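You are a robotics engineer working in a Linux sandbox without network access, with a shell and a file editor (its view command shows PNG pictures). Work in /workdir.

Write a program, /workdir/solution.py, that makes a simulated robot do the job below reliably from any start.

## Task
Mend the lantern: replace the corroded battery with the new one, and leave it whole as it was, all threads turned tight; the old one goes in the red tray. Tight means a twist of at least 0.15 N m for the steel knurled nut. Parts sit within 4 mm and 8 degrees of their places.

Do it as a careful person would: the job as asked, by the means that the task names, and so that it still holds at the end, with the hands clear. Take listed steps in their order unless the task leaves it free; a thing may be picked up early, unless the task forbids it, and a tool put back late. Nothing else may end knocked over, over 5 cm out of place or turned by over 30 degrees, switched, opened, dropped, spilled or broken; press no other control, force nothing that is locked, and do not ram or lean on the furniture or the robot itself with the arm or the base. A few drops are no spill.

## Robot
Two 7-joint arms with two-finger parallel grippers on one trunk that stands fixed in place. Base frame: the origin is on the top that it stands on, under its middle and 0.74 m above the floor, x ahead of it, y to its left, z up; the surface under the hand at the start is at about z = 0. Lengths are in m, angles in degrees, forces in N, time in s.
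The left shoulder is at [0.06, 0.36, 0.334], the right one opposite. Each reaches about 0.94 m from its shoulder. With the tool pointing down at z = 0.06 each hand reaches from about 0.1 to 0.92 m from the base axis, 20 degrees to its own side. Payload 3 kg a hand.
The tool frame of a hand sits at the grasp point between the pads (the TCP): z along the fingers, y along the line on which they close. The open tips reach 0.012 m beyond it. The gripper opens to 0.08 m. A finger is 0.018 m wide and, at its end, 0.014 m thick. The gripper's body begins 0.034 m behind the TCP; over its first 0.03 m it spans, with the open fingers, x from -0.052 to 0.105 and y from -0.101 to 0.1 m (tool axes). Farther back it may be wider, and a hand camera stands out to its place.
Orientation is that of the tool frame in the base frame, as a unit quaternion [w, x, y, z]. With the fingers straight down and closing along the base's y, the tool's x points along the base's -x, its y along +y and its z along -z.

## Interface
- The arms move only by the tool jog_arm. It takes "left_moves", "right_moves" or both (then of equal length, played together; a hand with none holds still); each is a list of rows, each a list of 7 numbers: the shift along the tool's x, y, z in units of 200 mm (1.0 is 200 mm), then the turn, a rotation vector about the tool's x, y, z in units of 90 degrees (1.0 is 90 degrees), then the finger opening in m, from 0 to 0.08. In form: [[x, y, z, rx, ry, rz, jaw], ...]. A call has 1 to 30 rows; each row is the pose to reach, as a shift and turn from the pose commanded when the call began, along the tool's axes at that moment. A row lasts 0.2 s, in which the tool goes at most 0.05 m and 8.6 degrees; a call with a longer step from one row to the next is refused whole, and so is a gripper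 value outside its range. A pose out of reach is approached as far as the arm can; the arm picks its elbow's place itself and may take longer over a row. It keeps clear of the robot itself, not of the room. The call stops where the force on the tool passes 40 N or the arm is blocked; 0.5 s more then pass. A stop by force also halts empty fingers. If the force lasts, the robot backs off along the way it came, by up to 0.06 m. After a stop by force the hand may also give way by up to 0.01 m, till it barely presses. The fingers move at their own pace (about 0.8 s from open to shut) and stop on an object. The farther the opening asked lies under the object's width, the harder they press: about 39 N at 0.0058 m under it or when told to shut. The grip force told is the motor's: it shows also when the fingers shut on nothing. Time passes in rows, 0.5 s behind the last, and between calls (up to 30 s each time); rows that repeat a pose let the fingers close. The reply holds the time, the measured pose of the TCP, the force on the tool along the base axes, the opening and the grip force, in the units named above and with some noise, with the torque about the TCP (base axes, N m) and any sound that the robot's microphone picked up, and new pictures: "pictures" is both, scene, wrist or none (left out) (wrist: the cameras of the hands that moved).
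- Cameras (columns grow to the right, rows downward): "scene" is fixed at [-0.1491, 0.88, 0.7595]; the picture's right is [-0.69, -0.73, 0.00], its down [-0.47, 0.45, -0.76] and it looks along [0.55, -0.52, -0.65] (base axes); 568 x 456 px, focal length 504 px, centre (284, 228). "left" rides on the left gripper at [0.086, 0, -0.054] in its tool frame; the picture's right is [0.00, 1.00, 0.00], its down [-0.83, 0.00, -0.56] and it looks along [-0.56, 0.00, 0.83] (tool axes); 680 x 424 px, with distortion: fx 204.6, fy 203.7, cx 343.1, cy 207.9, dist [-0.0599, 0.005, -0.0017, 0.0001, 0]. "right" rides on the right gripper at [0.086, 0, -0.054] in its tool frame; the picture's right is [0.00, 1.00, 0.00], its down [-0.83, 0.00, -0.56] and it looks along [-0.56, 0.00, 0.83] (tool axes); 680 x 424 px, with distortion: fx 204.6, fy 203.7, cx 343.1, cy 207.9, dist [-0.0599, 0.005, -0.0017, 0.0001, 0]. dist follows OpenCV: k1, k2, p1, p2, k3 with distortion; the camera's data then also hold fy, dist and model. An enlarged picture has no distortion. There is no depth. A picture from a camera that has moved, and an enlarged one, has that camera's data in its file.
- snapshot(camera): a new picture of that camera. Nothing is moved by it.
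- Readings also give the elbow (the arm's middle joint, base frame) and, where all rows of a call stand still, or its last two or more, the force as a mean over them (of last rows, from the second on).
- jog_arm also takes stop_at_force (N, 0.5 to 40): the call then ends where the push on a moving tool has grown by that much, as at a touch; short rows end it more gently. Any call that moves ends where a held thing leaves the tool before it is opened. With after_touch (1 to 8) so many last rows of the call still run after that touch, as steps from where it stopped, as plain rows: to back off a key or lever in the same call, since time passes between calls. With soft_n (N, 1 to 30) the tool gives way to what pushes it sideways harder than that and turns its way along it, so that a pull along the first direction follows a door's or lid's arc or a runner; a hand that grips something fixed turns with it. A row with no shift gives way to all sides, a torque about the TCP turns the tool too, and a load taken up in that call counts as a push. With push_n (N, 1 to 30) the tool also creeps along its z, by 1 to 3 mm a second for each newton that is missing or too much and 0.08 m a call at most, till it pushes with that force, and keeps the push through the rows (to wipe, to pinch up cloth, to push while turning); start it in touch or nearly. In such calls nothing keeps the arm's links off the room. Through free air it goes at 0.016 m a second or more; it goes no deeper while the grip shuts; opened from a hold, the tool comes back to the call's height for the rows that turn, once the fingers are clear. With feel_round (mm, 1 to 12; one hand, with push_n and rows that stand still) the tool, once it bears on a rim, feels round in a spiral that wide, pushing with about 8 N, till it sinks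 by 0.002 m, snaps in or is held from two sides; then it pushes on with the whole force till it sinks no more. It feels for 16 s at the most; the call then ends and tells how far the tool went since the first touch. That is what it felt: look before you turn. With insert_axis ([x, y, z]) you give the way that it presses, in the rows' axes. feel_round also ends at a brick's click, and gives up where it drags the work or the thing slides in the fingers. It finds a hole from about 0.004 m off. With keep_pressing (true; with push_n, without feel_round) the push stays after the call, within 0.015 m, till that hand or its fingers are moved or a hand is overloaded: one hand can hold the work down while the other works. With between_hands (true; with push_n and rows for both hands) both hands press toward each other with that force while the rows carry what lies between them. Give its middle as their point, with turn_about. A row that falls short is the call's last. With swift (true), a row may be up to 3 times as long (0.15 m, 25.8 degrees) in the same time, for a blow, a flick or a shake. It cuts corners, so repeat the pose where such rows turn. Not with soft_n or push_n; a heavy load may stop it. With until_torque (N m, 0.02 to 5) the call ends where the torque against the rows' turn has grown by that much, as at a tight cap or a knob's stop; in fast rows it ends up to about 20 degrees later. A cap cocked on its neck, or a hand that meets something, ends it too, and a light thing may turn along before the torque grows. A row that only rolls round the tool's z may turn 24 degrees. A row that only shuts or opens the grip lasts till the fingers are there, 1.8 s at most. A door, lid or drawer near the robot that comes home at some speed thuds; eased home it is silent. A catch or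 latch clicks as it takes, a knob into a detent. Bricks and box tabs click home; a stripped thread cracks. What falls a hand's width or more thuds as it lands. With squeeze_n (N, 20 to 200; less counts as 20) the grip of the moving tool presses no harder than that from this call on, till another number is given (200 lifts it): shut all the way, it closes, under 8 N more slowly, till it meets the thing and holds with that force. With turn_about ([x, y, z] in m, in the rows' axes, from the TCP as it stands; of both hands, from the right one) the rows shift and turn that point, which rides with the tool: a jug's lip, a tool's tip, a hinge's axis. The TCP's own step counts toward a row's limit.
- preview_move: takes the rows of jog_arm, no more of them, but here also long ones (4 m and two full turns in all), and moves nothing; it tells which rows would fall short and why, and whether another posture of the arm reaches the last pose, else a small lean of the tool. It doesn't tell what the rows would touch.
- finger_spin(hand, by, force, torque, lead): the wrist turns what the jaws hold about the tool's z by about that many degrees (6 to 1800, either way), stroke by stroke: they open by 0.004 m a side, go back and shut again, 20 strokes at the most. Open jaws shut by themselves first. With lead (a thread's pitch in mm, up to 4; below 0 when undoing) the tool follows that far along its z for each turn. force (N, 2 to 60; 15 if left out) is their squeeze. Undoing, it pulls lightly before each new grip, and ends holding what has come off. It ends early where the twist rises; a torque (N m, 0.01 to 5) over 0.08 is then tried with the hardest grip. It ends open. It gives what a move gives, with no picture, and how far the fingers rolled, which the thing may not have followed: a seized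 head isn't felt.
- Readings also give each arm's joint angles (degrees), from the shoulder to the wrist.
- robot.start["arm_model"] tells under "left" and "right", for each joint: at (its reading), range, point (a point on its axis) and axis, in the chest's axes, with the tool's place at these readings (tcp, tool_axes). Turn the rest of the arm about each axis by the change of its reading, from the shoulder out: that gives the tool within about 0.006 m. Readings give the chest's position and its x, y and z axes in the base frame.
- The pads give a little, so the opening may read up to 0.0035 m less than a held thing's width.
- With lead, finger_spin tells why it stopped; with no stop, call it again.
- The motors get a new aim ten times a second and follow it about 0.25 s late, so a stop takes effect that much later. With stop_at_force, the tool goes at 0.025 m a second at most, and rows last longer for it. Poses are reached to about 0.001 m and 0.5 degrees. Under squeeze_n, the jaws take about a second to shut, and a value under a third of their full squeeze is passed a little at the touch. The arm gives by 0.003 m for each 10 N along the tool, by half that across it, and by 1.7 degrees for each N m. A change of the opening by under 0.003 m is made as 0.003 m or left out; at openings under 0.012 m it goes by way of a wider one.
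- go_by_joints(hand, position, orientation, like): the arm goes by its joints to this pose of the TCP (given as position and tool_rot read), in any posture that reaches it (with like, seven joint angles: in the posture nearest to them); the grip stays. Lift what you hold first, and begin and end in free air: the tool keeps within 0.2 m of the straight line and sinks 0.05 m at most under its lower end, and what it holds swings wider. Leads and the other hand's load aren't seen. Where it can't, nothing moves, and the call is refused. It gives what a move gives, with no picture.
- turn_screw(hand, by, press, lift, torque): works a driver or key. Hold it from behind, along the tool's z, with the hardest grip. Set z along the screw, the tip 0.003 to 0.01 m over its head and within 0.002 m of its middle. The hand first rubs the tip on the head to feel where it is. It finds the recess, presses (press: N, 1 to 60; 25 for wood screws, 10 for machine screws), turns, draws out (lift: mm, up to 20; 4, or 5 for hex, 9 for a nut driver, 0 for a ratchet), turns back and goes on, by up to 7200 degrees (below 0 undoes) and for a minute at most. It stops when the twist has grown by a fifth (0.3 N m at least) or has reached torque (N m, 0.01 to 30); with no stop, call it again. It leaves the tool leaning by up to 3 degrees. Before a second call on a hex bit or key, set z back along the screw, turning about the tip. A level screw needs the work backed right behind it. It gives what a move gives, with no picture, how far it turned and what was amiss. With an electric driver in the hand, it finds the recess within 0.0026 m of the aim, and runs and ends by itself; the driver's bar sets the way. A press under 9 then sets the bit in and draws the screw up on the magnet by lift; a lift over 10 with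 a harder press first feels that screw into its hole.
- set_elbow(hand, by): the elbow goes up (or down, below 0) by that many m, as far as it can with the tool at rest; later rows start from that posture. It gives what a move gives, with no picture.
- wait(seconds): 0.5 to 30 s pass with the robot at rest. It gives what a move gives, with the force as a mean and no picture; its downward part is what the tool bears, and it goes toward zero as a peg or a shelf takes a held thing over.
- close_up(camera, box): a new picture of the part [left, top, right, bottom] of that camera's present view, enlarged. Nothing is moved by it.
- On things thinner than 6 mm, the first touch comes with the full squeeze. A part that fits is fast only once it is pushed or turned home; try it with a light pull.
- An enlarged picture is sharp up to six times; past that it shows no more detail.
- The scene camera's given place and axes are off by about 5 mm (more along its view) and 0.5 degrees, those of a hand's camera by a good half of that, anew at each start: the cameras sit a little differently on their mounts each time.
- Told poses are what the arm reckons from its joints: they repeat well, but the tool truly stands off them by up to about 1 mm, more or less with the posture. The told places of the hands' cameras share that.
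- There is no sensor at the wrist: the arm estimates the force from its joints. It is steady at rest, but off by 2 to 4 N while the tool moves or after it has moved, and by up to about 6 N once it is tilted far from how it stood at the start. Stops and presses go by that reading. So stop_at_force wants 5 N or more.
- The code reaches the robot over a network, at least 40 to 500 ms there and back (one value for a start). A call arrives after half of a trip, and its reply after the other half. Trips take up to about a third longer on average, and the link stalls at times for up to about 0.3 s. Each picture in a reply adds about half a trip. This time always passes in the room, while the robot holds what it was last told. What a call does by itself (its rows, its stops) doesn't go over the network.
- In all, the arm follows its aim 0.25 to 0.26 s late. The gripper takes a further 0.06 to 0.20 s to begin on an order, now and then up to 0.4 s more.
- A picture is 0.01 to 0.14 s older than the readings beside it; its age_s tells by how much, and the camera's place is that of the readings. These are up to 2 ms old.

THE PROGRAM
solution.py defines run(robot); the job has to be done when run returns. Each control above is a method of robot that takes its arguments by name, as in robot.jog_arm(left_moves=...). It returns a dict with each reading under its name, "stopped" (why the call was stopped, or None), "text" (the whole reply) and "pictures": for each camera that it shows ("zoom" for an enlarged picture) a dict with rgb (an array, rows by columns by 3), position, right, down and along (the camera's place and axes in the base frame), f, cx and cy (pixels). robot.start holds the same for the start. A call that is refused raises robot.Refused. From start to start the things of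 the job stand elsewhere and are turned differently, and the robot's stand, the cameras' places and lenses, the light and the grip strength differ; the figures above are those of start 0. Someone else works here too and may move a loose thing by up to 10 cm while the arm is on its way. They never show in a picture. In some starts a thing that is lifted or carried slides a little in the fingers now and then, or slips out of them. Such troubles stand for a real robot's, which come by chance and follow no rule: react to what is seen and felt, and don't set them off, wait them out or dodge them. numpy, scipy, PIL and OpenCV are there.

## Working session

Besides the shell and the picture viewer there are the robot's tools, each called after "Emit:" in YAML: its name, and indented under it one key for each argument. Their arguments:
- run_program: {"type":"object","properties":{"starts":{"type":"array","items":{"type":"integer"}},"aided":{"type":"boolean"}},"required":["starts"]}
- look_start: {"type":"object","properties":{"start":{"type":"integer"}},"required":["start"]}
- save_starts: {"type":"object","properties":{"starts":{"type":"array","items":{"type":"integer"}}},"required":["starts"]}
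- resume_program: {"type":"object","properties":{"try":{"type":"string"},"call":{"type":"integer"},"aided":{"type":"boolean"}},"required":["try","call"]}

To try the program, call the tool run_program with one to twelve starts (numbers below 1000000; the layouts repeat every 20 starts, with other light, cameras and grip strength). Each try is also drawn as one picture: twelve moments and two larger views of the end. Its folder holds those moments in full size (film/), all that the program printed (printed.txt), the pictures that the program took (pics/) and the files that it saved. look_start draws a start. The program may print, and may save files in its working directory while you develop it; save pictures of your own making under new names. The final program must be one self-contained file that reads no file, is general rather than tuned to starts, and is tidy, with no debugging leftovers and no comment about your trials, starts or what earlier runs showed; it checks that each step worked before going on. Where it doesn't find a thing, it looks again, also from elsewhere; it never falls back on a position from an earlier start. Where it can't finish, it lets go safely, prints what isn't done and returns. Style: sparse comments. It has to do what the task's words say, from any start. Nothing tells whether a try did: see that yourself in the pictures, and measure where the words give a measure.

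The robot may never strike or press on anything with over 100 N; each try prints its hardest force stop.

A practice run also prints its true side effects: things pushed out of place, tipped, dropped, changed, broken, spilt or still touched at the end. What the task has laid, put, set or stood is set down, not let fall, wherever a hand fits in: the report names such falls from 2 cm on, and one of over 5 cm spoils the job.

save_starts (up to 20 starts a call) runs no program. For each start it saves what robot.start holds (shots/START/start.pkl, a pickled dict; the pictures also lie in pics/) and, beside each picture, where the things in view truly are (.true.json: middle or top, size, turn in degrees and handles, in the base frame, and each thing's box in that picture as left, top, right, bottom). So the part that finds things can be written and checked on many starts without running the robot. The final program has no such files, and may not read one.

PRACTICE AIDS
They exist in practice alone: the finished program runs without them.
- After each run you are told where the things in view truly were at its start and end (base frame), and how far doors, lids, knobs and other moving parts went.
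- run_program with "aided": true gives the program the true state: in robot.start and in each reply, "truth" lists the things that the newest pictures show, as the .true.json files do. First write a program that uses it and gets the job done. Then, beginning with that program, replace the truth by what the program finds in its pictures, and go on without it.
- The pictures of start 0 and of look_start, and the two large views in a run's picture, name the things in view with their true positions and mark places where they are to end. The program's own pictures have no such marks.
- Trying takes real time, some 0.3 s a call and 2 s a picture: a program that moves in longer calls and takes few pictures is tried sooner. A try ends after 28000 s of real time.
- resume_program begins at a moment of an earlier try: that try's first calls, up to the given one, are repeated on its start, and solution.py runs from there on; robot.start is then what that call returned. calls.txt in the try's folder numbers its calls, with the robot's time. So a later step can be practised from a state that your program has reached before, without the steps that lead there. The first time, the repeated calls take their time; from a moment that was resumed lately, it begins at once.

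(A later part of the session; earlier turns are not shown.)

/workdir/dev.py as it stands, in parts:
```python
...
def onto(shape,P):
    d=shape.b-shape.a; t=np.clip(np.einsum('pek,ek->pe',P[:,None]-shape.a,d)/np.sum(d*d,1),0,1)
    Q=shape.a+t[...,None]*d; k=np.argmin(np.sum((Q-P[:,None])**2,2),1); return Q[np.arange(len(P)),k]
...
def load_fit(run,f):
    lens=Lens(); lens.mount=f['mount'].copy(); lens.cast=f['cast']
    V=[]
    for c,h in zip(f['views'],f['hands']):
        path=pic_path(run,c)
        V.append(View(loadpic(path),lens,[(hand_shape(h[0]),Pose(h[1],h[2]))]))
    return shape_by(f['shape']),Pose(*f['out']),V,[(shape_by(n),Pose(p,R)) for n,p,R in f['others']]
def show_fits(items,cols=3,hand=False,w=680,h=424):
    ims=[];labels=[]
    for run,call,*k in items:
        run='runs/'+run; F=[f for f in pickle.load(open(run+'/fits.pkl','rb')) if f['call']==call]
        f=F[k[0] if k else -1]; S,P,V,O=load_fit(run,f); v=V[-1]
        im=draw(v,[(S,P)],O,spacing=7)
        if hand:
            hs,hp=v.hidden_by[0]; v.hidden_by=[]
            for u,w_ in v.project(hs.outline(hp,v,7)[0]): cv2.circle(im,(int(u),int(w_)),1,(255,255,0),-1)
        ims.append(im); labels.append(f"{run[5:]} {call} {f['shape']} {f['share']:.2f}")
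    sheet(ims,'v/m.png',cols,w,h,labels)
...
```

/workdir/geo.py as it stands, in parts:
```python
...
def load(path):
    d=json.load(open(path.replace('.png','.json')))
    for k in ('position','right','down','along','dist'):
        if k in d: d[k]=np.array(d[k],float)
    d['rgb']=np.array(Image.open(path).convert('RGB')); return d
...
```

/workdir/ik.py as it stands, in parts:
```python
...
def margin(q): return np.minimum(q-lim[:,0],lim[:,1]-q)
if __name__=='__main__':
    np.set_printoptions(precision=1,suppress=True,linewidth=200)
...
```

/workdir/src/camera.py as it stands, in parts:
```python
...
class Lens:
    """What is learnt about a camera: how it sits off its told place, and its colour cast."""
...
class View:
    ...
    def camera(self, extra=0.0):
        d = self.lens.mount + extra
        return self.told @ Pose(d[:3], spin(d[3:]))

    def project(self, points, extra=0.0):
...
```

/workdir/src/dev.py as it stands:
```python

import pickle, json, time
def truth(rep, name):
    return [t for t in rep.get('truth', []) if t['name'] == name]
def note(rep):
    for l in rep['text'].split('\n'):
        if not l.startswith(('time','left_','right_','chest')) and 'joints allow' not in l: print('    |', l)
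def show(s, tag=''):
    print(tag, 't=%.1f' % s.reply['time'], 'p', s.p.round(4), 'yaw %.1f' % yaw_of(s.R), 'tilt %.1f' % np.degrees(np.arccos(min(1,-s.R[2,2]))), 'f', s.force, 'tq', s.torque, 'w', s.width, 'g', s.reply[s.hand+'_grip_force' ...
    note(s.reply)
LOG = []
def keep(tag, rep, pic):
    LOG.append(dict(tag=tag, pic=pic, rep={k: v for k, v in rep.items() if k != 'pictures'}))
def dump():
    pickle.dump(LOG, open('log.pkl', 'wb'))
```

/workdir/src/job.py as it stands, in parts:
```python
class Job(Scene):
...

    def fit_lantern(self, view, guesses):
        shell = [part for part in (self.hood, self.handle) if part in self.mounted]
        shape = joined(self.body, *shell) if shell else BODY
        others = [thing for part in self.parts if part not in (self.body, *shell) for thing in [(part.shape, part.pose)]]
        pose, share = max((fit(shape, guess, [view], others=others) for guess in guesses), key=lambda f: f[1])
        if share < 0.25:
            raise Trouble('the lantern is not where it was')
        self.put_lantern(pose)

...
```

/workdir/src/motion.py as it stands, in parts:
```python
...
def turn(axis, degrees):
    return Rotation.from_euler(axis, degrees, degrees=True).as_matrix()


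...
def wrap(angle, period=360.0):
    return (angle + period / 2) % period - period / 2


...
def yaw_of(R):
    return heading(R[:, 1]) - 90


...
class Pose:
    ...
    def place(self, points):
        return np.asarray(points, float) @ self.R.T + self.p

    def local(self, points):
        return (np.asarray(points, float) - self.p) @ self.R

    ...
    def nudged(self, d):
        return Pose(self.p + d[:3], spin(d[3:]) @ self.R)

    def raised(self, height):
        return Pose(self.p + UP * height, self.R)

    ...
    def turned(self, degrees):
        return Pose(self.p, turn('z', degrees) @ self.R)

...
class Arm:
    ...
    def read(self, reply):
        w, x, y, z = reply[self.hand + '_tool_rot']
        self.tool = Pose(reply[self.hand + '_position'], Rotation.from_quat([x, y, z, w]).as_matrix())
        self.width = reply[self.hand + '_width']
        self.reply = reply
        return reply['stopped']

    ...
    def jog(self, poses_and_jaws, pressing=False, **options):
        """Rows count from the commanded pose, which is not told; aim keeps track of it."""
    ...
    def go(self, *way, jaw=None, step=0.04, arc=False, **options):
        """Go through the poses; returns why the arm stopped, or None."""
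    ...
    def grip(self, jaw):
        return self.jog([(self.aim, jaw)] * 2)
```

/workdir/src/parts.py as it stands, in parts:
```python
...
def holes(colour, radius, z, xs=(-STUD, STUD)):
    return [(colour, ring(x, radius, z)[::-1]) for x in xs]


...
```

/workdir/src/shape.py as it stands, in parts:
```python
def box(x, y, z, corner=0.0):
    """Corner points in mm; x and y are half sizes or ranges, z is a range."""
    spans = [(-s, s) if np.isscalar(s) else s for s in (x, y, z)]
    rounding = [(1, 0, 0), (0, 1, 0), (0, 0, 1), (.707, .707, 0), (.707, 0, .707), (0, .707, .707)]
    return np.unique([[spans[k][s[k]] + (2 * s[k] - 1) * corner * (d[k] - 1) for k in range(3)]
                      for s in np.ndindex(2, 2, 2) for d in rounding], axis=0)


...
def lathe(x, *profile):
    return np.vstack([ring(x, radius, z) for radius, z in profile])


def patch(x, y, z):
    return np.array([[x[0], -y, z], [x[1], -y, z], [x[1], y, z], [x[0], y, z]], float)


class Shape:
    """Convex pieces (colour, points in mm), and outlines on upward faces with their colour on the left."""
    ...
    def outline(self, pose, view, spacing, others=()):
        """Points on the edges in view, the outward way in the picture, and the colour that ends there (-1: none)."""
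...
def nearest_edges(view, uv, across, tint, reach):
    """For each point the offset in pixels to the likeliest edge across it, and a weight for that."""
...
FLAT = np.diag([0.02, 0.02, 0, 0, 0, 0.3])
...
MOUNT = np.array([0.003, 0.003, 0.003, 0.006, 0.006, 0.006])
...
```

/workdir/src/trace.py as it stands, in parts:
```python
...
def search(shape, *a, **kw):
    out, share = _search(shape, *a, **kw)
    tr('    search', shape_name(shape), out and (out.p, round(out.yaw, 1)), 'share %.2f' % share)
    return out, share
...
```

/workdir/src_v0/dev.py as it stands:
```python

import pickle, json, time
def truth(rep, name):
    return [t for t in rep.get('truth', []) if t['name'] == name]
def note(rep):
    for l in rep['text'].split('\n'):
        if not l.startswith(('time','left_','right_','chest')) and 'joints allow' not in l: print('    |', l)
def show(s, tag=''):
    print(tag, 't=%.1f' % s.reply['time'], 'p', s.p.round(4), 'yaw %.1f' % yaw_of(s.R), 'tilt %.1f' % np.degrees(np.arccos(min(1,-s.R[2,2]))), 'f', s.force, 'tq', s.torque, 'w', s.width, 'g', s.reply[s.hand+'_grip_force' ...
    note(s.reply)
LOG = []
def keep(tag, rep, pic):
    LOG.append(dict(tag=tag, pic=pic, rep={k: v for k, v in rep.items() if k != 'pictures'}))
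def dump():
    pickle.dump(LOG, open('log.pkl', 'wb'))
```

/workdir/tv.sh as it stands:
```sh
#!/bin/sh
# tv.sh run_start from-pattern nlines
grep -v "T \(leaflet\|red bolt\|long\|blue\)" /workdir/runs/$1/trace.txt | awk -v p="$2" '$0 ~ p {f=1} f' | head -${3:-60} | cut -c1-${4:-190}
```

```bash
cd /workdir && for r in runs/01[56]_start*; do echo "== $r"; grep -E "T (red tray|red bolt|long valve|blue gauge)" $r/trace.txt | sed 's/ *T //' | tr '\n' ';' | cut -c1-330; echo; grep -E "T new battery" $r/trace.txt | head -2 | sed 's/ *T //' | tr '\n' ';';  grep -E "T orange" $r/trace.txt | head -2 | sed 's/ *T //' | tr '\n' ';'; echo; done; grep -B12 -A2 "#179 " runs/016_start6/trace.txt | cut -c1-250 | grep "#17[68]"
```

```text
== runs/015_start0
red tray (0.312, 0.608, 0.015, -81.0, 0);blue gauge carton (0.368, 0.82, 0.01, -86.0, 0);long valve cover (0.398, 0.03, 0.007, -90.0, 0);red bolt carton (0.408, 0.284, 0.01, -98.0, 0);

new battery (0.262, 0.219, 0.053, -92.0, 0);new battery (0.262, 0.219, 0.053, -93.0, 0);orange lantern (0.285, 0.407, 0.074, -96.0, 0);orange lantern (0.335, 0.449, 0.074, -76.0, 0);
== runs/015_start1
red tray (0.235, 0.641, 0.015, -67.0, 0);blue gauge carton (0.368, 0.82, 0.01, -86.0, 0);long valve cover (0.398, 0.03, 0.007, -90.0, 0);red bolt carton (0.408, 0.284, 0.01, -98.0, 0);

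new battery (0.337, 0.326, 0.053, -90.0, 0);new battery (0.379, 0.381, 0.088, -120.0, 0);orange lantern (0.231, 0.401, 0.074, -83.0, 0);orange lantern (0.32, 0.496, 0.074, -73.0, 0);
== runs/015_start8
red tray (0.207, 0.607, 0.015, -90.0, 0);blue gauge carton (0.368, 0.82, 0.01, -86.0, 0);long valve cover (0.398, 0.03, 0.007, -90.0, 0);red bolt carton (0.408, 0.284, 0.01, -98.0, 0);

new battery (0.202, 0.277, 0.053, -124.0, 0);new battery (0.202, 0.278, 0.053, -124.0, 0);orange lantern (0.296, 0.421, 0.074, -79.0, 0);orange lantern (0.346, 0.432, 0.074, -79.0, 0);
== runs/016_start0
red tray (0.312, 0.608, 0.015, -81.0, 0);blue gauge carton (0.368, 0.82, 0.01, -86.0, 0);long valve cover (0.398, 0.03, 0.007, -90.0, 0);red bolt carton (0.408, 0.284, 0.01, -98.0, 0);

new battery (0.262, 0.219, 0.053, -92.0, 0);new battery (0.309, 0.17, 0.088, -100.0, 0);orange lantern (0.285, 0.407, 0.074, -96.0, 0);orange lantern (0.335, 0.448, 0.074, -76.0, 0);
== runs/016_start2
red tray (0.225, 0.575, 0.015, -121.0, 0);blue gauge carton (0.368, 0.82, 0.01, -86.0, 0);long valve cover (0.398, 0.03, 0.007, -90.0, 0);red bolt carton (0.408, 0.284, 0.01, -98.0, 0);

new battery (0.257, 0.217, 0.053, -125.0, 0);new battery (0.256, 0.217, 0.053, -125.0, 0);orange lantern (0.247, 0.388, 0.074, -49.0, 0);orange lantern (0.342, 0.439, 0.074, -79.0, 0);
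== runs/016_start3
red tray (0.208, 0.582, 0.015, -97.0, 0);blue gauge carton (0.368, 0.82, 0.01, -86.0, 0);long valve cover (0.398, 0.03, 0.007, -90.0, 0);red bolt carton (0.408, 0.284, 0.01, -98.0, 0);red tray (0.209, 0.582, 0.015, -97.0, 0);

new battery (0.321, 0.265, 0.053, -101.0, 0);new battery (0.32, 0.265, 0.053, -101.0, 0);orange lantern (0.268, 0.379, 0.074, -82.0, 0);orange lantern (0.329, 0.471, 0.074, -62.0, 0);
== runs/016_start4
red tray (0.338, 0.589, 0.015, -122.0, 0);blue gauge carton (0.368, 0.82, 0.01, -86.0, 0);long valve cover (0.398, 0.03, 0.007, -90.0, 0);red bolt carton (0.408, 0.284, 0.01, -98.0, 0);

new battery (0.325, 0.298, 0.053, -60.0, 0);new battery (0.43, 0.7, 0.087, -100.0, 0);orange lantern (0.289, 0.418, 0.074, -99.0, 0);orange lantern (0.358, 0.418, 0.074, -98.0, 0);
== runs/016_start5
red tray (0.202, 0.636, 0.015, -86.0, 0);blue gauge carton (0.368, 0.82, 0.01, -86.0, 0);long valve cover (0.398, 0.03, 0.007, -90.0, 0);red bolt carton (0.408, 0.284, 0.01, -98.0, 0);

new battery (0.211, 0.244, 0.053, -85.0, 0);new battery (0.212, 0.244, 0.053, -85.0, 0);orange lantern (0.239, 0.361, 0.074, -105.0, 0);orange lantern (0.329, 0.477, 0.074, -75.0, 0);
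== runs/016_start6
red tray (0.227, 0.601, 0.015, -122.0, 0);blue gauge carton (0.368, 0.82, 0.01, -86.0, 0);long valve cover (0.398, 0.03, 0.007, -90.0, 0);red bolt carton (0.408, 0.284, 0.01, -98.0, 0);

new battery (0.308, 0.284, 0.053, -105.0, 0);orange lantern (0.271, 0.425, 0.074, -78.0, 0);orange lantern (0.332, 0.461, 0.074, -68.0, 0);
== runs/016_start7
red tray (0.333, 0.61, 0.015, -111.0, 0);blue gauge carton (0.368, 0.82, 0.01, -86.0, 0);long valve cover (0.398, 0.03, 0.007, -90.0, 0);red bolt carton (0.408, 0.284, 0.01, -98.0, 0);

new battery (0.215, 0.207, 0.053, -133.0, 0);new battery (0.215, 0.208, 0.053, -133.0, 0);orange lantern (0.265, 0.409, 0.074, -105.0, 0);orange lantern (0.343, 0.411, 0.074, -84.0, 0);
== runs/016_start9
red tray (0.207, 0.583, 0.015, -84.0, 0);blue gauge carton (0.368, 0.82, 0.01, -86.0, 0);long valve cover (0.398, 0.03, 0.007, -90.0, 0);red bolt carton (0.408, 0.284, 0.01, -98.0, 0);

new battery (0.175, 0.246, 0.053, -67.0, 0);orange lantern (0.265, 0.378, 0.074, -107.0, 0);orange lantern (0.353, 0.413, 0.074, -97.0, 0);
  #176 t475 jog2  [0.3578, 0.4717, 0.1041] yaw -61.6 tilt 0.3 f [-1.0, 0.6, -0.9] tz 0.08 w 0.0469  
  #178 t478 jog27  [0.3581, 0.4716, 0.1427] yaw -61.6 tilt 0.3 f [-0.8, -0.6, -0.7] tz -0.25 w 0.0085 STOP stopped in row 7 (left hand): the held thing left the tool;  
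```

```bash
cd /workdir && ./tv.sh 016_start5 "SCREW_ON" 400 150 | grep -E "WRENCH|fit|T steel|jog2 " | awk '/WRENCH/{print; next} /fit/{ if ($NF>0.3) print; next} {print}' | sed 's/  */ /g; s/tilt 0.[0-9] //' | head -75
```

```text
 #291 t611 jog2 [0.3685, 0.4422, 0.1521] yaw -108.7 f [-0.8, 0.7, 0.2] tz 0.22 w 0.0291 
WRENCH nut t688
 #309 t690 jog2 [0.3704, 0.4426, 0.1472] yaw -28.7 f [-0.4, 0.3, 0.6] tz 0.27 w 0.021 
 #311 t693 jog2 [0.3711, 0.4424, 0.1458] yaw -44.7 f [-5.2, -0.6, 19.8] tz 0.19 w 0.0207 
 T steel knurled nut (0.371, 0.443, 0.139, -152.0, 0)
 fit LIDDED [0.3568 0.4824 0. ] yaw -71.2 moved [ 2.1 -0.3 0. ] -2.6 share 0.56 
 #313 t695 jog2 [0.3711, 0.4424, 0.1458] yaw -60.8 f [-2.3, -3.2, 19.6] tz 0.2 w 0.0207 
 T steel knurled nut (0.379, 0.661, 0.007, -32.0, 0) (0.371, 0.443, 0.139, -168.0, 0)
 fit LIDDED [0.3568 0.4821 0. ] yaw -71.0 moved [ 0. -0.3 0. ] 0.2 share 0.56 
 #315 t698 jog2 [0.371, 0.4425, 0.1457] yaw -76.5 f [-3.6, -5.2, 18.9] tz 0.14 w 0.0207 
 T steel knurled nut (0.371, 0.443, 0.139, 176.0, 0)
 fit LIDDED [0.3567 0.4818 0. ] yaw -70.9 moved [-0.1 -0.3 0. ] 0.2 share 0.61 
 T steel knurled nut (0.371, 0.443, 0.138, 160.0, 0)
 fit LIDDED [0.3565 0.4819 0. ] yaw -70.9 moved [-0.2 0.1 0. ] -0.0 share 0.64 
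 T steel knurled nut (0.379, 0.661, 0.007, -32.0, 0) (0.371, 0.443, 0.138, 144.0, 0)
 fit LIDDED [0.3566 0.4823 0. ] yaw -70.7 moved [0. 0.4 0. ] 0.2 share 0.62 
 #321 t706 jog2 [0.3703, 0.4429, 0.1466] yaw -108.6 f [-1.6, 0.3, -1.9] tz 0.14 w 0.0207 
 #322 t708 jog2 [0.371, 0.4421, 0.1474] yaw -108.6 f [-0.2, 0.3, 0.1] tz 0.07 w 0.0286 
WRENCH nut t708
 #324 t712 jog2 [0.3711, 0.4418, 0.147] yaw -30.6 f [-1.0, 0.9, 0.6] tz 0.05 w 0.021 
 #325 t713 jog2 [0.3712, 0.4417, 0.147] yaw -30.5 f [-6.2, 0.9, 22.2] tz 0.07 w 0.021 
 #326 t714 jog2 [0.3715, 0.4417, 0.1466] yaw -46.7 f [-6.4, 2.1, 21.1] tz 0.09 w 0.021 
 T steel knurled nut (0.372, 0.442, 0.138, 127.0, 0)
 fit LIDDED [0.3574 0.4823 0. ] yaw -70.8 moved [0.8 0.1 0. ] -0.2 share 0.68 
 #328 t716 jog2 [0.3717, 0.4417, 0.1462] yaw -62.7 f [-2.7, -1.6, 18.5] tz 0.07 w 0.021 
 T steel knurled nut (0.372, 0.442, 0.138, 111.0, 0)
 fit LIDDED [0.3574 0.482 0. ] yaw -70.8 moved [ 0. -0.4 0. ] 0.0 share 0.69 
 T steel knurled nut (0.379, 0.661, 0.007, -32.0, 0) (0.372, 0.442, 0.138, 95.0, 0)
 fit LIDDED [0.3572 0.4816 0. ] yaw -70.8 moved [-0.3 -0.4 0. ] -0.1 share 0.65 
 #332 t721 jog2 [0.3721, 0.4419, 0.1458] yaw -94.7 f [-2.5, -2.9, 19.7] tz 0.13 w 0.0207 
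 T steel knurled nut (0.372, 0.442, 0.138, 78.0, 0)
 fit LIDDED [0.357 0.4817 0. ] yaw -71.1 moved [-0.1 0.1 0. ] -0.3 share 0.54 
 T steel knurled nut (0.372, 0.442, 0.138, 62.0, 0)
 fit LIDDED [0.3572 0.4823 0. ] yaw -70.6 moved [0.2 0.7 0. ] 0.5 share 0.67 
 #337 t729 jog2 [0.3701, 0.4414, 0.1464] yaw -110.6 f [-1.4, -0.2, -0.7] tz 0.18 w 0.0288 
WRENCH nut t729
 #339 t733 jog2 [0.3715, 0.4419, 0.1464] yaw -30.7 f [0.1, 0.7, -0.3] tz 0.1 w 0.021 
 #340 t734 jog2 [0.372, 0.4418, 0.1463] yaw -30.7 f [-7.2, -0.8, 22.2] tz 0.09 w 0.021 
 #341 t736 jog2 [0.3717, 0.4417, 0.146] yaw -46.8 f [-4.1, 1.2, 20.3] tz 0.36 w 0.021 
 T steel knurled nut (0.379, 0.661, 0.007, -32.0, 0) (0.372, 0.442, 0.138, 46.0, 0)
 fit LIDDED [0.3577 0.4824 0. ] yaw -70.8 moved [0.5 0.1 0. ] -0.2 share 0.67 
 T steel knurled nut (0.372, 0.442, 0.138, 30.0, 0)
 fit LIDDED [0.3576 0.482 0. ] yaw -70.8 moved [-0.1 -0.4 0. ] -0.1 share 0.66 
 T steel knurled nut (0.372, 0.442, 0.138, 15.0, 0)
 fit LIDDED [0.3577 0.4819 0. ] yaw -70.8 moved [ 0.1 -0.2 0. ] 0.0 share 0.64 
 T steel knurled nut (0.379, 0.661, 0.007, -32.0, 0) (0.372, 0.442, 0.138, -1.0, 0)
 fit LIDDED [0.3576 0.482 0. ] yaw -70.9 moved [-0.1 0.1 0. ] -0.1 share 0.61 
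 T steel knurled nut (0.373, 0.442, 0.138, -16.0, 0)
 fit LIDDED [0.3575 0.4825 0. ] yaw -70.6 moved [-0.1 0.6 0. ] 0.3 share 0.64 
 #352 t751 jog2 [0.3718, 0.4415, 0.1464] yaw -110.8 f [-0.3, 0.9, 1.3] tz 0.16 w 0.0291 
WRENCH nut t751
 #354 t755 jog2 [0.3716, 0.4424, 0.1464] yaw -30.6 f [-0.6, 0.1, 0.7] tz 0.11 w 0.0207 
 #355 t756 jog2 [0.3719, 0.4423, 0.1463] yaw -30.6 f [-6.3, -0.1, 22.4] tz 0.15 w 0.0207 
 T steel knurled nut (0.373, 0.442, 0.138, -32.0, 0)
 fit LIDDED [0.3582 0.4823 0. ] yaw -70.7 moved [ 0.7 -0.2 0. ] -0.1 share 0.64 
 T steel knurled nut (0.379, 0.661, 0.007, -32.0, 0) (0.373, 0.442, 0.138, -46.0, 0)
 fit LIDDED [0.3582 0.4821 0. ] yaw -70.8 moved [-0. -0.3 0. ] -0.1 share 0.65 
 T steel knurled nut (0.373, 0.442, 0.138, -60.0, 0)
 fit LIDDED [0.3598 0.4822 0. ] yaw -72.7 moved [1.6 0.1 0. ] -1.9 share 0.65 
 T steel knurled nut (0.373, 0.442, 0.138, -75.0, 0)
 fit LIDDED [0.3685 0.4849 0. ] yaw -83.8 moved [2.9 1.4 0. ] -3.2 share 0.33 
 fit LIDDED [0.3698 0.4844 0. ] yaw -85.9 moved [-1.8 0.3 0. ] 2.8 share 0.65 
 #364 t768 jog2 [0.3715, 0.4418, 0.1453] yaw -94.7 f [-1.6, 0.0, 0.7] tz 0.11 w 0.0207 
 #365 t770 jog2 [0.3715, 0.442, 0.1464] yaw -94.6 f [-0.5, 0.3, 0.5] tz 0.03 w 0.0286 
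 #366 t771 jog2 [0.3731, 0.4415, 0.1464] yaw -85.7 f [-0.5, -0.1, 0.3] tz 0.02 w 0.0286 
 #367 t772 jog2 [0.373, 0.4414, 0.1463] yaw -85.9 f [-0.6, -0.1, 0.4] tz 0.02 w 0.0286 
 T steel knurled nut (0.379, 0.661, 0.007, -32.0, 0) (0.372, 0.441, 0.138, -76.0, 0)
 fit LIDDED [0.3685 0.4845 0. ] yaw -86.6 moved [-1.3 0.1 0. ] -0.7 share 0.65 
 fit NUT [0.3715 0.4411 0.131 ] yaw -88.8 moved [ 0.4 -0.5 0. ] -2.2 share 0.80 
 fit NUT [0.3796 0.6602 0. ] yaw -32.1 moved [-0.5 -0. 0. ] 7.9 share 0.85 
 #374 t784 jog2 [0.3802, 0.6603, 0.0166] yaw -40.2 f [-0.6, 1.0, 1.7] tz 0.21 w 0.0207 
 T steel knurled nut (0.38, 0.661, 0.007, -31.0, 0)
 fit NUT [ 0.3821 0.6591 -0.0005] yaw -40.3 moved [ 2.2 -1.5 -0.5] -0.1 share 0.88 
 T steel knurled nut (0.369, 0.483, 0.176, -73.0, 0)
 fit NUT [0.37 0.4787 0.1677] yaw -86.6 moved [ 0.2 -1.1 1.6] 0.0 share 0.89 
```

```bash
cd /workdir && python3 - <<'E'
import re,glob,numpy as np
for r in ['016_start2','016_start4','016_start5','016_start7']:
    L=open(f'runs/{r}/trace.txt').read().split('\n')
    on=False; out=[]; yaw=None; row=None; best=None
    def flush():
        global row,best,yaw
        if row and best:
            out.append((row, round(best[1]-yaw,1) if yaw is not None else 0)); yaw=best[1]
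        row=None;best=None
    for l in L:
        if l.startswith('SCREW_ON'): on=True; yaw=None
        if l.startswith(('PICK_UP','CARRY')) and on:
            flush(); on=False
            free=[t for t,d in out if abs(d)<1]
            print(r,'free tz %.2f +- %.2f n=%d'%(np.mean(free),np.std(free),len(free)),'last',out[-4:]); out=[]
        if not on: continue
        m=re.search(r'jog.* f \[(.*?)\] tz (\S+)',l)
        if m:
            flush(); f=[float(x) for x in m[1].split(',')]
            if f[2]>12: row=float(m[2])
        m=re.search(r'fit LIDDED.* yaw (\S+) .*share (\S+)',l)
        if m and row is not None: best=max(best or (0,0),(float(m[2]),float(m[1])))
E
```

```text
016_start2 free tz 0.02 +- 0.08 n=18 last [(0.06, -0.1), (0.18, -0.1), (0.13, -1.4), (0.23, -5.6)]
016_start4 free tz -0.09 +- 0.10 n=17 last [(-0.01, 1.2), (-0.09, 0.3), (0.01, -0.2), (0.11, -9.3)]
016_start5 free tz 0.17 +- 0.08 n=17 last [(0.28, -0.1), (0.28, -0.1), (0.21, -1.9), (0.29, -13.2)]
016_start5 free tz 0.20 +- 0.08 n=18 last [(0.23, -0.4), (0.37, -0.3), (0.4, -2.3), (0.47, -3.6)]
016_start7 free tz 0.11 +- 0.08 n=16 last [(0.35, -3.0), (0.3, -0.3), (0.31, 0.1), (0.25, -9.6)]
016_start7 free tz 0.07 +- 0.07 n=16 last [(0.05, 0.2), (0.2, -0.2), (0.2, -0.3), (0.27, -5.1)]
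```

```bash
cd /workdir && grep -n "#36[0-6] " runs/016_start5/trace.txt | cut -c1-140; sed -n 360,366p runs/016_start5/calls.txt; cat > src/x2.py <<'E'


def run(robot):
    np.set_printoptions(precision=2, suppress=True, linewidth=200)
    import json
    arm = Arm.__new__(Arm); arm.robot, arm.hand, arm.jaw, arm.shoulder = robot, 'left', 0.0, np.array([0.06, 0.36, 0.334])
    arm.read(robot.start); arm.aim = arm.tool
    def F(): return np.array([*arm.reply['left_ft_force'], *arm.reply['left_ft_torque']])
    base = arm.aim
    for push in (0.008, 0.0115):
        arm.go(base.raised(-push), step=0.004, pressing=True)
        a = arm.aim; out = []
        u = turn('z', -86)[:, 0]
        for k in range(4):
            for s in (1, -1):
                arm.go(Pose(a.p + s * u * 0.005, a.R), step=0.003, pressing=True); out.append([F()[:3] @ u, F()[2]])
        print('push', push, 'drag', np.array(out).T)
        arm.go(a, pressing=True); tz = []
        for k in range(8):
            arm.go(arm.aim.turned(-2.5), pressing=True); tz.append(F()[5])
        print(' tz', np.array(tz), np.mean(tz))
        res = []
        for limit in (0.25, 0.35, 0.45, 0.6):
            arm.go(arm.aim.turned(1.0), pressing=True)
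            keep = arm.aim; y0 = yaw_of(arm.tool.R)
            st = arm.jog([(keep.turned(-k), 0.0) for k in range(1, 7)], pressing=True, until_torque=limit)
            res.append((limit, bool(st), round(wrap(yaw_of(arm.tool.R) - y0), 1), F()[2], F()[5]))
            if st: arm.aim = arm.tool; arm.go(arm.tool.raised(-(push - F()[2] * 0.00037)), pressing=True)
        print(' until', res)
        base = Pose(base.p, arm.aim.R)
        arm.go(base, step=0.004, pressing=True)
    arm.grip(0.029); tz = []
    arm.go(arm.aim.raised(0.05))
    arm.go(arm.aim.turned(60))
    for k in range(20):
        arm.go(arm.aim.turned(-2.5), pressing=True); tz.append(F()[5])
    print('air tz', np.array(tz), np.mean(tz))
E
cat src/motion.py src/x2.py > solution.py
```

```text
705:  #360 t762 jog3  [0.3728, 0.4421, 0.1452] yaw -78.0 tilt 0.4 f [-1.8, -2.1, 16.6] tz 0.21 w 0.0207  
706:  #361 close_up [95, 11, 573, 310]
716:  #362 t765 jog3  [0.3731, 0.4422, 0.1451] yaw -94.1 tilt 0.3 f [0.7, -0.4, 14.8] tz 0.29 w 0.0207  
717:  #363 close_up [63, 22, 555, 328]
727:  #364 t768 jog2  [0.3715, 0.4418, 0.1453] yaw -94.7 tilt 0.3 f [-1.6, 0.0, 0.7] tz 0.11 w 0.0207  
728:  #365 t770 jog2  [0.3715, 0.442, 0.1464] yaw -94.6 tilt 0.3 f [-0.5, 0.3, 0.5] tz 0.03 w 0.0286  
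729:  #366 t771 jog2  [0.3731, 0.4415, 0.1464] yaw -85.7 tilt 0.3 f [-0.5, -0.1, 0.3] tz 0.02 w 0.0286  
360 762.5 s jog_arm
361 762.6 s close_up
362 765.0 s jog_arm
363 765.2 s close_up
364 768.2 s jog_arm
365 770.1 s jog_arm
366 771.2 s jog_arm
```

Emit:
resume_program:
  try: "016_start5"
  call: 364

```text
start 5: the program ran to its end; ended at 859 s after 80 calls; force stops 0; side effects: none; picture: runs/017_start5/film.png
truly, at the start (base frame, m): orange lantern middle [0.239, 0.361, 0.074], turned -105.0 degrees; new battery middle [0.211, 0.244, 0.053], turned -85.0 degrees; lantern hood middle [0.261, 0.354, 0.101], turned -105.0 degrees; lantern handle middle [0.261, 0.354, 0.147], turned -105.0 degrees; steel knurled nut middle [0.273, 0.396, 0.138], turned -105.0 degrees; steel knurled nut middle [0.25, 0.313, 0.138], turned -105.0 degrees; scrap tray top [0.202, 0.636, 0.004], turned -86.0 degrees; leaflet middle [0.576, 0.425, 0.133], turned -81.0 degrees; leaflet middle [0.582, -0.12, 0.133], turned -90.0 degrees; long valve cover middle [0.398, 0.03, 0.007], turned -90.0 degrees; red bolt carton middle [0.408, 0.284, 0.01], turned -98.0 degrees; red tray middle [0.202, 0.636, 0.015], turned -86.0 degrees
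truly, at the end (base frame, m): orange lantern middle [0.37, 0.492, 0.074], turned -120.0 degrees; new battery middle [0.39, 0.48, 0.058], turned -120.0 degrees; lantern hood middle [0.389, 0.48, 0.101], turned -121.0 degrees; lantern handle middle [0.389, 0.481, 0.147], turned -120.0 degrees; steel knurled nut middle [0.379, 0.661, 0.007], turned -32.0 degrees; steel knurled nut middle [0.368, 0.443, 0.138], turned -120.0 degrees; corroded battery middle [0.203, 0.644, 0.057], turned -60.0 degrees; scrap tray top [0.202, 0.636, 0.004], turned -86.0 degrees; leaflet middle [0.576, 0.425, 0.133], turned -81.0 degrees; red bolt carton middle [0.408, 0.284, 0.01], turned -98.0 degrees; red tray middle [0.202, 0.636, 0.015], turned -86.0 degrees; leaflet middle [0.582, -0.12, 0.133], turned -90.0 degrees; refilled battery middle [0.298, -0.12, 0.058], turned -90.0 degrees; rubber valve cap middle [0.283, 0.094, 0.006], turned -90.0 degrees; rubber valve cap middle [0.233, 0.094, 0.006], turned -90.0 degrees; blue gauge carton middle [0.368, 0.82, 0.01], turned -86.0 degrees
truly, parts that move: flat brown box inner wall turns from 90 (shut) to 0 (open) degrees: 0 at the start, 0 to 0 on the way, 0 at the end; flat brown box right front ear turns from 90 (shut) to 0 (open) degrees: -0 at the start, -0 to -0 on the way, -0 at the end; flat brown box wall top turns from 90 (shut) to 0 (open) degrees: -0 at the start, -0 to -0 on the way, -0 at the end; flat brown box front wall turns from 90 (shut) to 0 (open) degrees: -0 at the start, -0 to -0 on the way, -0 at the end; flat brown box right side turns from 90 (shut) to 0 (open) degrees: -0 at the start, -0 to -0 on the way, -0 at the end
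push 0.008 drag [[-4.77  6.75 -4.74  5.44 -4.21  7.47 -5.    6.19]
 [15.3  12.9  14.3  11.8  16.1  13.3  15.   11.4 ]]
 tz [0.24 0.22 0.42 0.43 0.46 0.37 0.44 0.38] 0.37
 until [(0.25, True, np.float64(-0.4), np.float64(1.2), np.float64(0.01)), (0.35, False, np.float64(-5.2), np.float64(20.9), np.float64(0.3)), (0.45, True, np.float64(-3.3), np.float64(2.2), np.float64(0.19)), (0.6, False, np.float64(-5.0), np.float64(20.5), np.float64(0.34))]
push 0.0115 drag [[-11.39  10.02  -7.8    8.89  -7.14  10.81  -7.71  10.82]
 [ 32.6   31.5   33.1   29.4   30.9   29.7   31.3   29.4 ]]
 tz [0.28 0.45 0.28 0.34 0.43 0.33 0.41 0.41] 0.36625
 until [(0.25, True, np.float64(-0.1), np.float64(2.4), np.float64(0.21)), (0.35, False, np.float64(-5.6), np.float64(31.3), np.float64(0.28)), (0.45, False, np.float64(-5.5), np.float64(30.5), np.float64(0.26)), (0.6, False, np.float64(-5.6), np.float64(29.6), np.float64(0.12))]
air tz [0.18 0.17 0.18 0.2  0.22 0.21 0.22 0.25 0.25 0.27 0.33 0.31 0.32 0.23 0.27 0.17 0.1  0.06 0.02 0.08] 0.202
```

```bash
cd /workdir && for s in 2 4 5 7; do echo "== $s"; grep -E "^(PUT_ON nut|SCREW_ON|PICK_UP nut|CARRY)|T steel|T orange" runs/016_start$s/trace.txt | awk '/PUT_ON nut/{p=1; print; next} p&&/T steel/{print; p=0}' | cut -c1-120;  grep -E "^SCREW_ON" -A1 runs/016_start$s/trace.txt | grep jog | cut -c1-90; done; cat > src/x2.py <<'E'


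def run(robot):
    np.set_printoptions(precision=2, suppress=True, linewidth=200)
    arm = Arm.__new__(Arm); arm.robot, arm.hand, arm.jaw, arm.shoulder = robot, 'left', 0.0, np.array([0.06, 0.36, 0.334])
    arm.read(robot.start); arm.aim = arm.tool
    def F(): return np.array([*arm.reply['left_ft_force'], *arm.reply['left_ft_torque']])
    def rel():
        T = robot.snapshot(camera='scene')['truth']
        y = [t['yaw'] for t in T if t['name'] == 'orange lantern'][0]
        return y, [wrap(t['yaw'] - y) for t in T if t['name'] == 'steel knurled nut' and t['centre'][2] > 0.1]
    base = arm.aim
    def cycles(tag, a, n=6):
        out = []
        for k in range(n):
            for s in (-1, 1):
                arm.go(a.turned(s * 3), step=0.008, pressing=True); out.append([F()[5], F()[2], wrap(yaw_of(arm.tool.R) - yaw_of(a.R)) - s * 3])
        out = np.array(out).reshape(n, 2, 3)
        print(tag, 'fz %.0f' % out[..., 1].mean(), 'half loop', (out[:, 0, 0] - out[:, 1, 0]) / 2, 'mean %.3f' % np.mean((out[:, 0, 0] - out[:, 1, 0]) / 2), 'lag', out[..., 2].mean(0), rel())
    print(rel())
    for push in (0.008, 0.012):
        arm.go(base.raised(-push), step=0.004, pressing=True)
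        arm.go(arm.aim.turned(-12), step=0.008, pressing=True)
        series = [F()[5]]
        for s in (0.5, 1, 2):
            arm.read(robot.wait(seconds=s)); series.append(F()[5])
        print('push', push, 'fz', F()[2], 'relax', series, rel())
        base = Pose(base.p, arm.aim.R)
    for push in (0.0, 0.004, 0.008, 0.012):
        arm.go(base.raised(-push), step=0.004, pressing=True)
        cycles(push, arm.aim)
    arm.go(base, step=0.004, pressing=True)
    arm.grip(0.029)
    cycles('air', base)
E
cat src/motion.py src/x2.py > solution.py
```

```text
== 2
PUT_ON nut t606
      T steel knurled nut (0.39, 0.359, 0.169, -57.0, 0)
PUT_ON nut t818
  #284 t626 jog6  [0.3789, 0.4011, 0.152] yaw -115.4 tilt 0.2 f [1.5, 0.9, 0.5] tz 0.13 w 
== 4
PUT_ON nut t583
      T steel knurled nut (0.378, 0.327, 0.169, -67.0, 1)
PUT_ON nut t773
      T steel knurled nut (0.391, 0.413, 0.176, -79.0, 0)
  #284 t601 jog6  [0.3813, 0.3711, 0.1518] yaw -131.8 tilt 0.1 f [-2.6, 0.0, 4.1] tz 0.0 w
== 5
PUT_ON nut t584
      T steel knurled nut (0.386, 0.401, 0.17, -38.0, 0)
PUT_ON nut t785
      T steel knurled nut (0.369, 0.483, 0.176, -73.0, 0)
  #290 t610 jog6  [0.3686, 0.4422, 0.1522] yaw -108.8 tilt 0.5 f [-1.0, 0.7, 0.4] tz 0.2 w
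  #391 t804 jog6  [0.3666, 0.5271, 0.1512] yaw -126.1 tilt 0.1 f [0.0, -0.7, 1.3] tz 0.24 
== 7
PUT_ON nut t615
      T steel knurled nut (0.329, 0.2, 0.007, 43.0, 0) (0.387, 0.327, 0.169, 162.0, 0)
PUT_ON nut t809
      T steel knurled nut (0.379, 0.414, 0.176, 131.0, 0)
  #306 t638 jog6  [0.3747, 0.3697, 0.1525] yaw -118.2 tilt 0.3 f [-0.8, 0.1, 1.8] tz 0.14 
  #398 t820 jog6  [0.3815, 0.4587, 0.1503] yaw -133.3 tilt 0.0 f [-2.3, -2.2, 1.0] tz 0.11
```

Emit:
resume_program:
  try: "016_start5"
  call: 364
  aided: true

```text
start 5: the program ran to its end; ended at 857 s after 84 calls; force stops 0; side effects: none; picture: runs/018_start5/film.png
truly, at the start (base frame, m): orange lantern middle [0.239, 0.361, 0.074], turned -105.0 degrees; new battery middle [0.211, 0.244, 0.053], turned -85.0 degrees; lantern hood middle [0.261, 0.354, 0.101], turned -105.0 degrees; lantern handle middle [0.261, 0.354, 0.147], turned -105.0 degrees; steel knurled nut middle [0.273, 0.396, 0.138], turned -105.0 degrees; steel knurled nut middle [0.25, 0.313, 0.138], turned -105.0 degrees; scrap tray top [0.202, 0.636, 0.004], turned -86.0 degrees; leaflet middle [0.576, 0.425, 0.133], turned -81.0 degrees; leaflet middle [0.582, -0.12, 0.133], turned -90.0 degrees; long valve cover middle [0.398, 0.03, 0.007], turned -90.0 degrees; red bolt carton middle [0.408, 0.284, 0.01], turned -98.0 degrees; red tray middle [0.202, 0.636, 0.015], turned -86.0 degrees
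truly, at the end (base frame, m): orange lantern middle [0.371, 0.488, 0.074], turned -119.0 degrees; lantern hood middle [0.39, 0.477, 0.101], turned -120.0 degrees; lantern handle middle [0.391, 0.477, 0.147], turned -119.0 degrees; steel knurled nut middle [0.379, 0.661, 0.007], turned -32.0 degrees; steel knurled nut middle [0.37, 0.439, 0.138], turned -103.0 degrees; corroded battery middle [0.203, 0.644, 0.057], turned -60.0 degrees; scrap tray top [0.202, 0.636, 0.004], turned -86.0 degrees; leaflet middle [0.576, 0.425, 0.133], turned -81.0 degrees; red bolt carton middle [0.408, 0.284, 0.01], turned -98.0 degrees; red tray middle [0.202, 0.636, 0.015], turned -86.0 degrees; leaflet middle [0.582, -0.12, 0.133], turned -90.0 degrees; rubber valve cap middle [0.283, 0.094, 0.006], turned -90.0 degrees; refilled battery middle [0.298, -0.12, 0.058], turned -90.0 degrees; rubber valve cap middle [0.233, 0.094, 0.006], turned -90.0 degrees; blue gauge carton middle [0.368, 0.82, 0.01], turned -86.0 degrees; flat brown box inner wall middle [0.183, 0.77, 0.002], turned to 0.0 degrees (shut 90.0, open 0.0)
truly, parts that move: flat brown box inner wall turns from 90 (shut) to 0 (open) degrees: 0 at the start, 0 to 0 on the way, 0 at the end
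(-86.0, [10.0])
push 0.008 fz 11.2 relax [np.float64(0.35), np.float64(0.23), np.float64(0.19), np.float64(0.21)] (-96.0, [8.0])
push 0.012 fz 22.6 relax [np.float64(0.44), np.float64(0.34), np.float64(0.34), np.float64(0.31)] (-104.0, [5.0])
0.0 fz 0 half loop [ 0.09 -0.01  0.03  0.03  0.07  0.06] mean 0.042 lag [0.23 0.04] (-106.0, [6.0])
0.004 fz 4 half loop [0.14 0.17 0.11 0.16 0.14 0.15] mean 0.146 lag [ 0.48 -0.26] (-108.0, [7.0])
0.008 fz 12 half loop [0.15 0.15 0.15 0.17 0.24 0.18] mean 0.173 lag [ 0.72 -0.36] (-117.0, [15.0])
0.012 fz 22 half loop [0.14 0.15 0.15 0.21 0.22 0.2 ] mean 0.179 lag [ 0.76 -0.26] (-116.0, [15.0])
air fz 0 half loop [-0.04 -0.03 -0.05  0.04 -0.03  0.04] mean -0.012 lag [0.12 0.01] (-119.0, [16.0])
```

```bash
cd /workdir && cat > ba.py <<'E'
exec(open('dev.py').read())
D0=dict(bw=23.5,bh=100,bc=2,tr=2.8,tx=13,tt=105.5,r0=-21.3,r1=-5,ry=19.5,
 lx=52,ly=29,lz=78,m0=23.3,m1=37.4,my1=61.3,m2=39.7,my2=75.5,mz=40,sr=3,sx=43,st=147,sc=2.2,well=24.7,k0=-38.4,k1=-28.2,ky=20.1,
 gx=48.5,gy=10,gz=12,gh=3.9,gt=12.5,gth=3.9,g0=18.2,g1=39.3,gw=4,
 hx=53,hy=29,hz=47,hh=4.2,
 ax=52,ay=12,az=6,aw=6.7,a0=33,a1=40,bx=8,by=42,b0=30.5,b1=44,bcn=3,ah=3.7,
 n0=8,n1=10.8,nc=2,nz=14,nh=3.1)
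def make(name,d):
    globals().update({'_'+k:v for k,v in d.items()})
    xs=(-_sx,_sx)
    lampf=lambda *p: lathe(0,*p)[:,[0,2,1]]*[1,-1,1]+[0,0,_mz]
    up=lambda items,z,x=0:[(c,p+[x,0,z]) for c,p in items]
    body=[('orange',box(_lx,_ly,(0,_lz))),('orange',lampf((_m0,_ly),(_m1,_my1))),('dark',lampf((_m2,_my1),(_m2,_my2))),*[('steel',lathe(x,(_sr,_lz),(_sr,_st-0.8),(_sc,_st))) for x in xs]]
    hood=[('orange',box(_hx,_hy,(0,_hz)))]
    handle=[('dark',box(_ax,_ay,(0,_az))),('dark',box(_aw,_a1,(0,_az))),('dark',box(_aw,(_a0,_a1),(_az,_b0+.5))),('dark',box(_aw,(-_a1,-_a0),(_az,_b0+.5))),('dark',box(_bx,_by,(_b0,_b1),_bcn))]
    nut=[('steel',lathe(0,(_n0,0),(_n1,_nc),(_n1,_nz)))]
    if name=='BATTERY': return Shape([('grey',box(_bw,_bw,(0,_bh),_bc)),*[('steel',lathe(x,(_tr,_bh),(_tr,_tt))) for x in (-_tx,_tx)]],[('red',patch((_r0,_r1),_ry,_bh))])
    if name=='BODY': return Shape(body,[('dark',patch((-_well,_well),_well,_lz)),('red',patch((_k0,_k1),_ky,_lz))])
    if name=='BRIDGE': return Shape([('green',box(_gx,_gy,(0,_gz)))],holes('green',_gh,_gz,xs)+holes('green',_gth,_gz,(-_gt,_gt))+[('orange',patch(x,_gw,_gz)) for x in ((-_g1,-_g0),(_g0,_g1))])
    if name=='HOOD': return Shape(hood,holes('orange',_hh,_hz,xs))
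    if name=='HANDLE': return Shape(handle,holes('dark',_ah,_az,xs))
    if name=='NUT': return Shape(nut,holes('steel',_nh,_nz,(0,)))
    P=body+up(hood,_lz)
    if name!='HOODED': P+=up(handle,_lz+_hz)
    if name=='WHOLE': P+=up(nut,_lz+_hz+_az,-_sx)+up(nut,_lz+_hz+_az,_sx)
    return Shape(P)
def groups_of(run):
    F=pickle.load(open(run+'/fits.pkl','rb')); G=[]; lens=Lens(); lens.mount=F[-1]['mount'].copy(); lens.cast=F[-1]['cast']; lens.extra=np.zeros(3)
    best={}
    for f in F:
        key=(f['call'],f['shape'],f['by'])
        if key not in best or f['share']>best[key]['share']: best[key]=f
    nw=0; last=None
    for f in best.values():
        if f['share']<0.4 or f['by']=='survey': continue
        if f['by']=='fit_lantern' and f['hands'][0][0]<0.023 and f['hands'][0][1][2]<0.16 and f['shape']=='LIDDED':
            nw+=1
            if nw%4: continue
        S,P,V,O=load_fit(run,f)
        for v in V: v.lens=lens; v.f0=v.focal.copy()
        if f['by']=='sight':
            if last and last[0]==f['shape'] and f['shape']!='NUT' or last and last[0]==f['shape']=='NUT' and last[1].p[2]<0.01:
                if f['call']-last[4]<=4 and np.linalg.norm(P.p-last[1].p)<0.006: last[2].extend(V)
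            continue
        G.append([f['shape'],P,V,O,f['call']]); last=G[-1]
    return lens,G
if __name__=='__main__':
    runs=sys.argv[1:]; data=[groups_of('runs/'+r) for r in runs]; print([len(g) for _,g in data],flush=True)
    d=dict(D0); fixed=('sx','lz','hz','az','bh','gz','nz'); free=[k for k in d if k not in fixed]; nd=len(free)
    for reach in (0.0015,0.0015,0.001,0.001,0.0006,0.0006,0.0004):
        names={g[0] for _,G in data for g in G}; S={n:make(n,d) for n in names}; Sd={}
        for n in names:
            for i,k in enumerate(free):
                s=make(n,{**d,k:d[k]+0.05})
                if s.a.shape!=S[n].a.shape or abs(np.sort(s.a,0)-np.sort(S[n].a,0)).max()>1e-9: Sd.setdefault(n,[]).append((i,s))
        N=nd+7*len(data); H=np.eye(N); gr=np.zeros(N); back=[]; st={}
        for ri,(lens,G) in enumerate(data):
            o=nd+7*ri; gr[o:o+6]-=lens.mount/MOUNT
            for g in G:
                name,pose,V,O,_=g; Hg=np.zeros((N+3,N+3)); Hg[N:,N:]=np.eye(3); gg=np.zeros(N+3)
                for v in V:
                    v.focal=v.f0*(1+lens.extra[0])
                    scale=v.focal[0]/np.linalg.norm(pose.place(S[name].corners.mean(0))-v.camera().p); span=int(np.clip(reach*scale,2,30))
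                    P,ac,ti=S[name].outline(pose,v,5,O)
                    if len(P)<5: continue
                    uv=v.project(P); off,w=nearest_edges(v,uv,ac,ti,span); Pl=pose.local(P); J=np.zeros((len(P),N+3))
                    for i,s in Sd[name]: J[:,i]=np.sum((v.project(pose.place(onto(s,Pl)))-uv)*ac,1)/0.05*1.0
                    for k,e in enumerate(np.diag(MOUNT)): J[:,o+k]=np.sum((v.project(P,e*1e-3)-uv)*ac,1)*1e3
                    J[:,o+6]=np.sum((uv-v.centre)*ac,1)*0.005
                    for k,e in enumerate(FLAT.T[[0,1,5]]): J[:,N+k]=np.sum((v.project(pose.nudged(e*1e-3).place(Pl))-uv)*ac,1)*1e3
                    W=w/(1+(off/(0.35*span))**2)/span
                    Hg+=J.T@(J*W[:,None]); gg+=J.T@(off*W); st.setdefault(name,[]).append(np.mean((w>0)&(abs(off)<1)))
                K=np.linalg.inv(Hg[N:,N:]); H+=Hg[:N,:N]-Hg[:N,N:]@K@Hg[N:,:N]; gr+=gg[:N]-Hg[:N,N:]@K@gg[N:]; back.append((g,K,Hg[N:,:N],gg[N:]))
        step=np.linalg.solve(H,gr)
        for i,k in enumerate(free): d[k]+=step[i]
        for ri,(lens,G) in enumerate(data): o=nd+7*ri; lens.mount+=step[o:o+6]*MOUNT; lens.extra[0]+=step[o+6]*0.005
        for g,K,B,gg in back: g[1]=g[1].nudged(FLAT[:,[0,1,5]]@(K@(gg-B@step)))
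        print({n:round(float(np.mean(s)),2) for n,s in st.items()},flush=True)
    print({k:(round(float(d[k]),2)) for k in free})
    for (lens,_),r in zip(data,runs): print(r,(lens.mount*1000).round(1),'f %.4f'%lens.extra[0],'was',(pickle.load(open('runs/'+r+'/fits.pkl','rb'))[-1]['mount']*1000).round(1))
E
time python3 ba.py 016_start0 016_start2 016_start3 016_start4 016_start5 016_start7 015_start8 015_start1
```

```text
bash:  4828 Killed                     python3 ba.py 016_start0 016_start2 016_start3 016_start4 016_start5 016_start7 015_start8 015_start1

real	5m59.963s
user	4m26.156s
sys	0m27.765s
```

```bash
cd /workdir && free -m | head -2 && python3 - <<'E'
s=open('ba.py').read()
s=s.replace("for v in V: v.lens=lens; v.f0=v.focal.copy()","for v in V: v.lens=lens; v.f0=v.focal.copy(); v.u8=v.rgb.astype(np.uint8); del v.rgb, v.smooth")
s=s.replace("                    v.focal=v.f0*(1+lens.extra[0])\n","                    v.focal=v.f0*(1+lens.extra[0]); v.smooth=cv2.GaussianBlur(v.u8.astype(np.float32),(0,0),0.8)\n")
s=s.replace("                    if len(P)<5: continue\n","                    if len(P)<5: del v.smooth; continue\n")
s=s.replace("J=np.zeros((len(P),N+3))\n","J=np.zeros((len(P),N+3)); del v.smooth; v.__dict__.pop('colours',0)\n")
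s=s.replace("for i,s in Sd[name]: J[:,i]=np.sum((v.project(pose.place(onto(s,Pl)))-uv)*ac,1)/0.05*1.0","""for i,s,ch in Sd[name]:
                        m=near_edges(S[name],ch,Pl)
                        if m.any(): J[m,i]=np.sum((v.project(pose.place(onto(s,Pl[m])))-uv[m])*ac[m],1)/0.05""")
s=s.replace("""                if s.a.shape!=S[n].a.shape or abs(np.sort(s.a,0)-np.sort(S[n].a,0)).max()>1e-9: Sd.setdefault(n,[]).append((i,s))""",
"""                key=lambda q:[tuple(r) for r in np.round((q.a+q.b)*1e7).astype(int)]
                new=set(key(s)); ch=np.array([e not in new for e in key(S[n])]); old=set(key(S[n])); keep=np.array([e not in old for e in key(s)])
                if ch.any(): s.a,s.b=s.a[keep],s.b[keep]; Sd.setdefault(n,[]).append((i,s,ch))""")
s=s.replace("if __name__","""def near_edges(shape,ch,P):
    if getattr(near_edges,'P',None) is not P:
        d=shape.b-shape.a; t=np.clip((P@d.T-np.sum(shape.a*d,1))/np.sum(d*d,1),0,1)
        near_edges.k=np.argmin(np.sum((shape.a+t[...,None]*d-P[:,None])**2,2),1); near_edges.P=P
    return ch[near_edges.k]
if __name__""")
open('ba.py','w').write(s)
E
time OMP_NUM_THREADS=1 timeout 570 python3 ba.py 016_start0 016_start2 016_start3 016_start4 016_start5 016_start7 015_start8 015_start1
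```

```text
               total        used        free      shared  buff/cache   available
Mem:            3984         255        3825          13          54        3729
[39, 74, 32, 72, 98, 97, 53, 37]
{'LIDDED': 0.62, 'WHOLE': 0.74, 'NUT': 0.54, 'HANDLE': 0.63, 'HOODED': 0.74, 'HOOD': 0.62, 'BODY': 0.86, 'BRIDGE': 0.58, 'BATTERY': 0.51}
{'LIDDED': 0.69, 'WHOLE': 0.79, 'NUT': 0.62, 'HANDLE': 0.76, 'HOODED': 0.79, 'HOOD': 0.72, 'BODY': 0.88, 'BRIDGE': 0.78, 'BATTERY': 0.68}
{'LIDDED': 0.73, 'WHOLE': 0.8, 'NUT': 0.64, 'HANDLE': 0.81, 'HOODED': 0.8, 'HOOD': 0.76, 'BODY': 0.88, 'BRIDGE': 0.84, 'BATTERY': 0.75}
{'LIDDED': 0.74, 'WHOLE': 0.8, 'NUT': 0.64, 'HANDLE': 0.81, 'HOODED': 0.8, 'HOOD': 0.76, 'BODY': 0.89, 'BRIDGE': 0.86, 'BATTERY': 0.78}
{'LIDDED': 0.74, 'WHOLE': 0.8, 'NUT': 0.66, 'HANDLE': 0.82, 'HOODED': 0.8, 'HOOD': 0.77, 'BODY': 0.89, 'BRIDGE': 0.88, 'BATTERY': 0.8}
real	9m30.030s
user	8m40.692s
sys	0m48.235s
```

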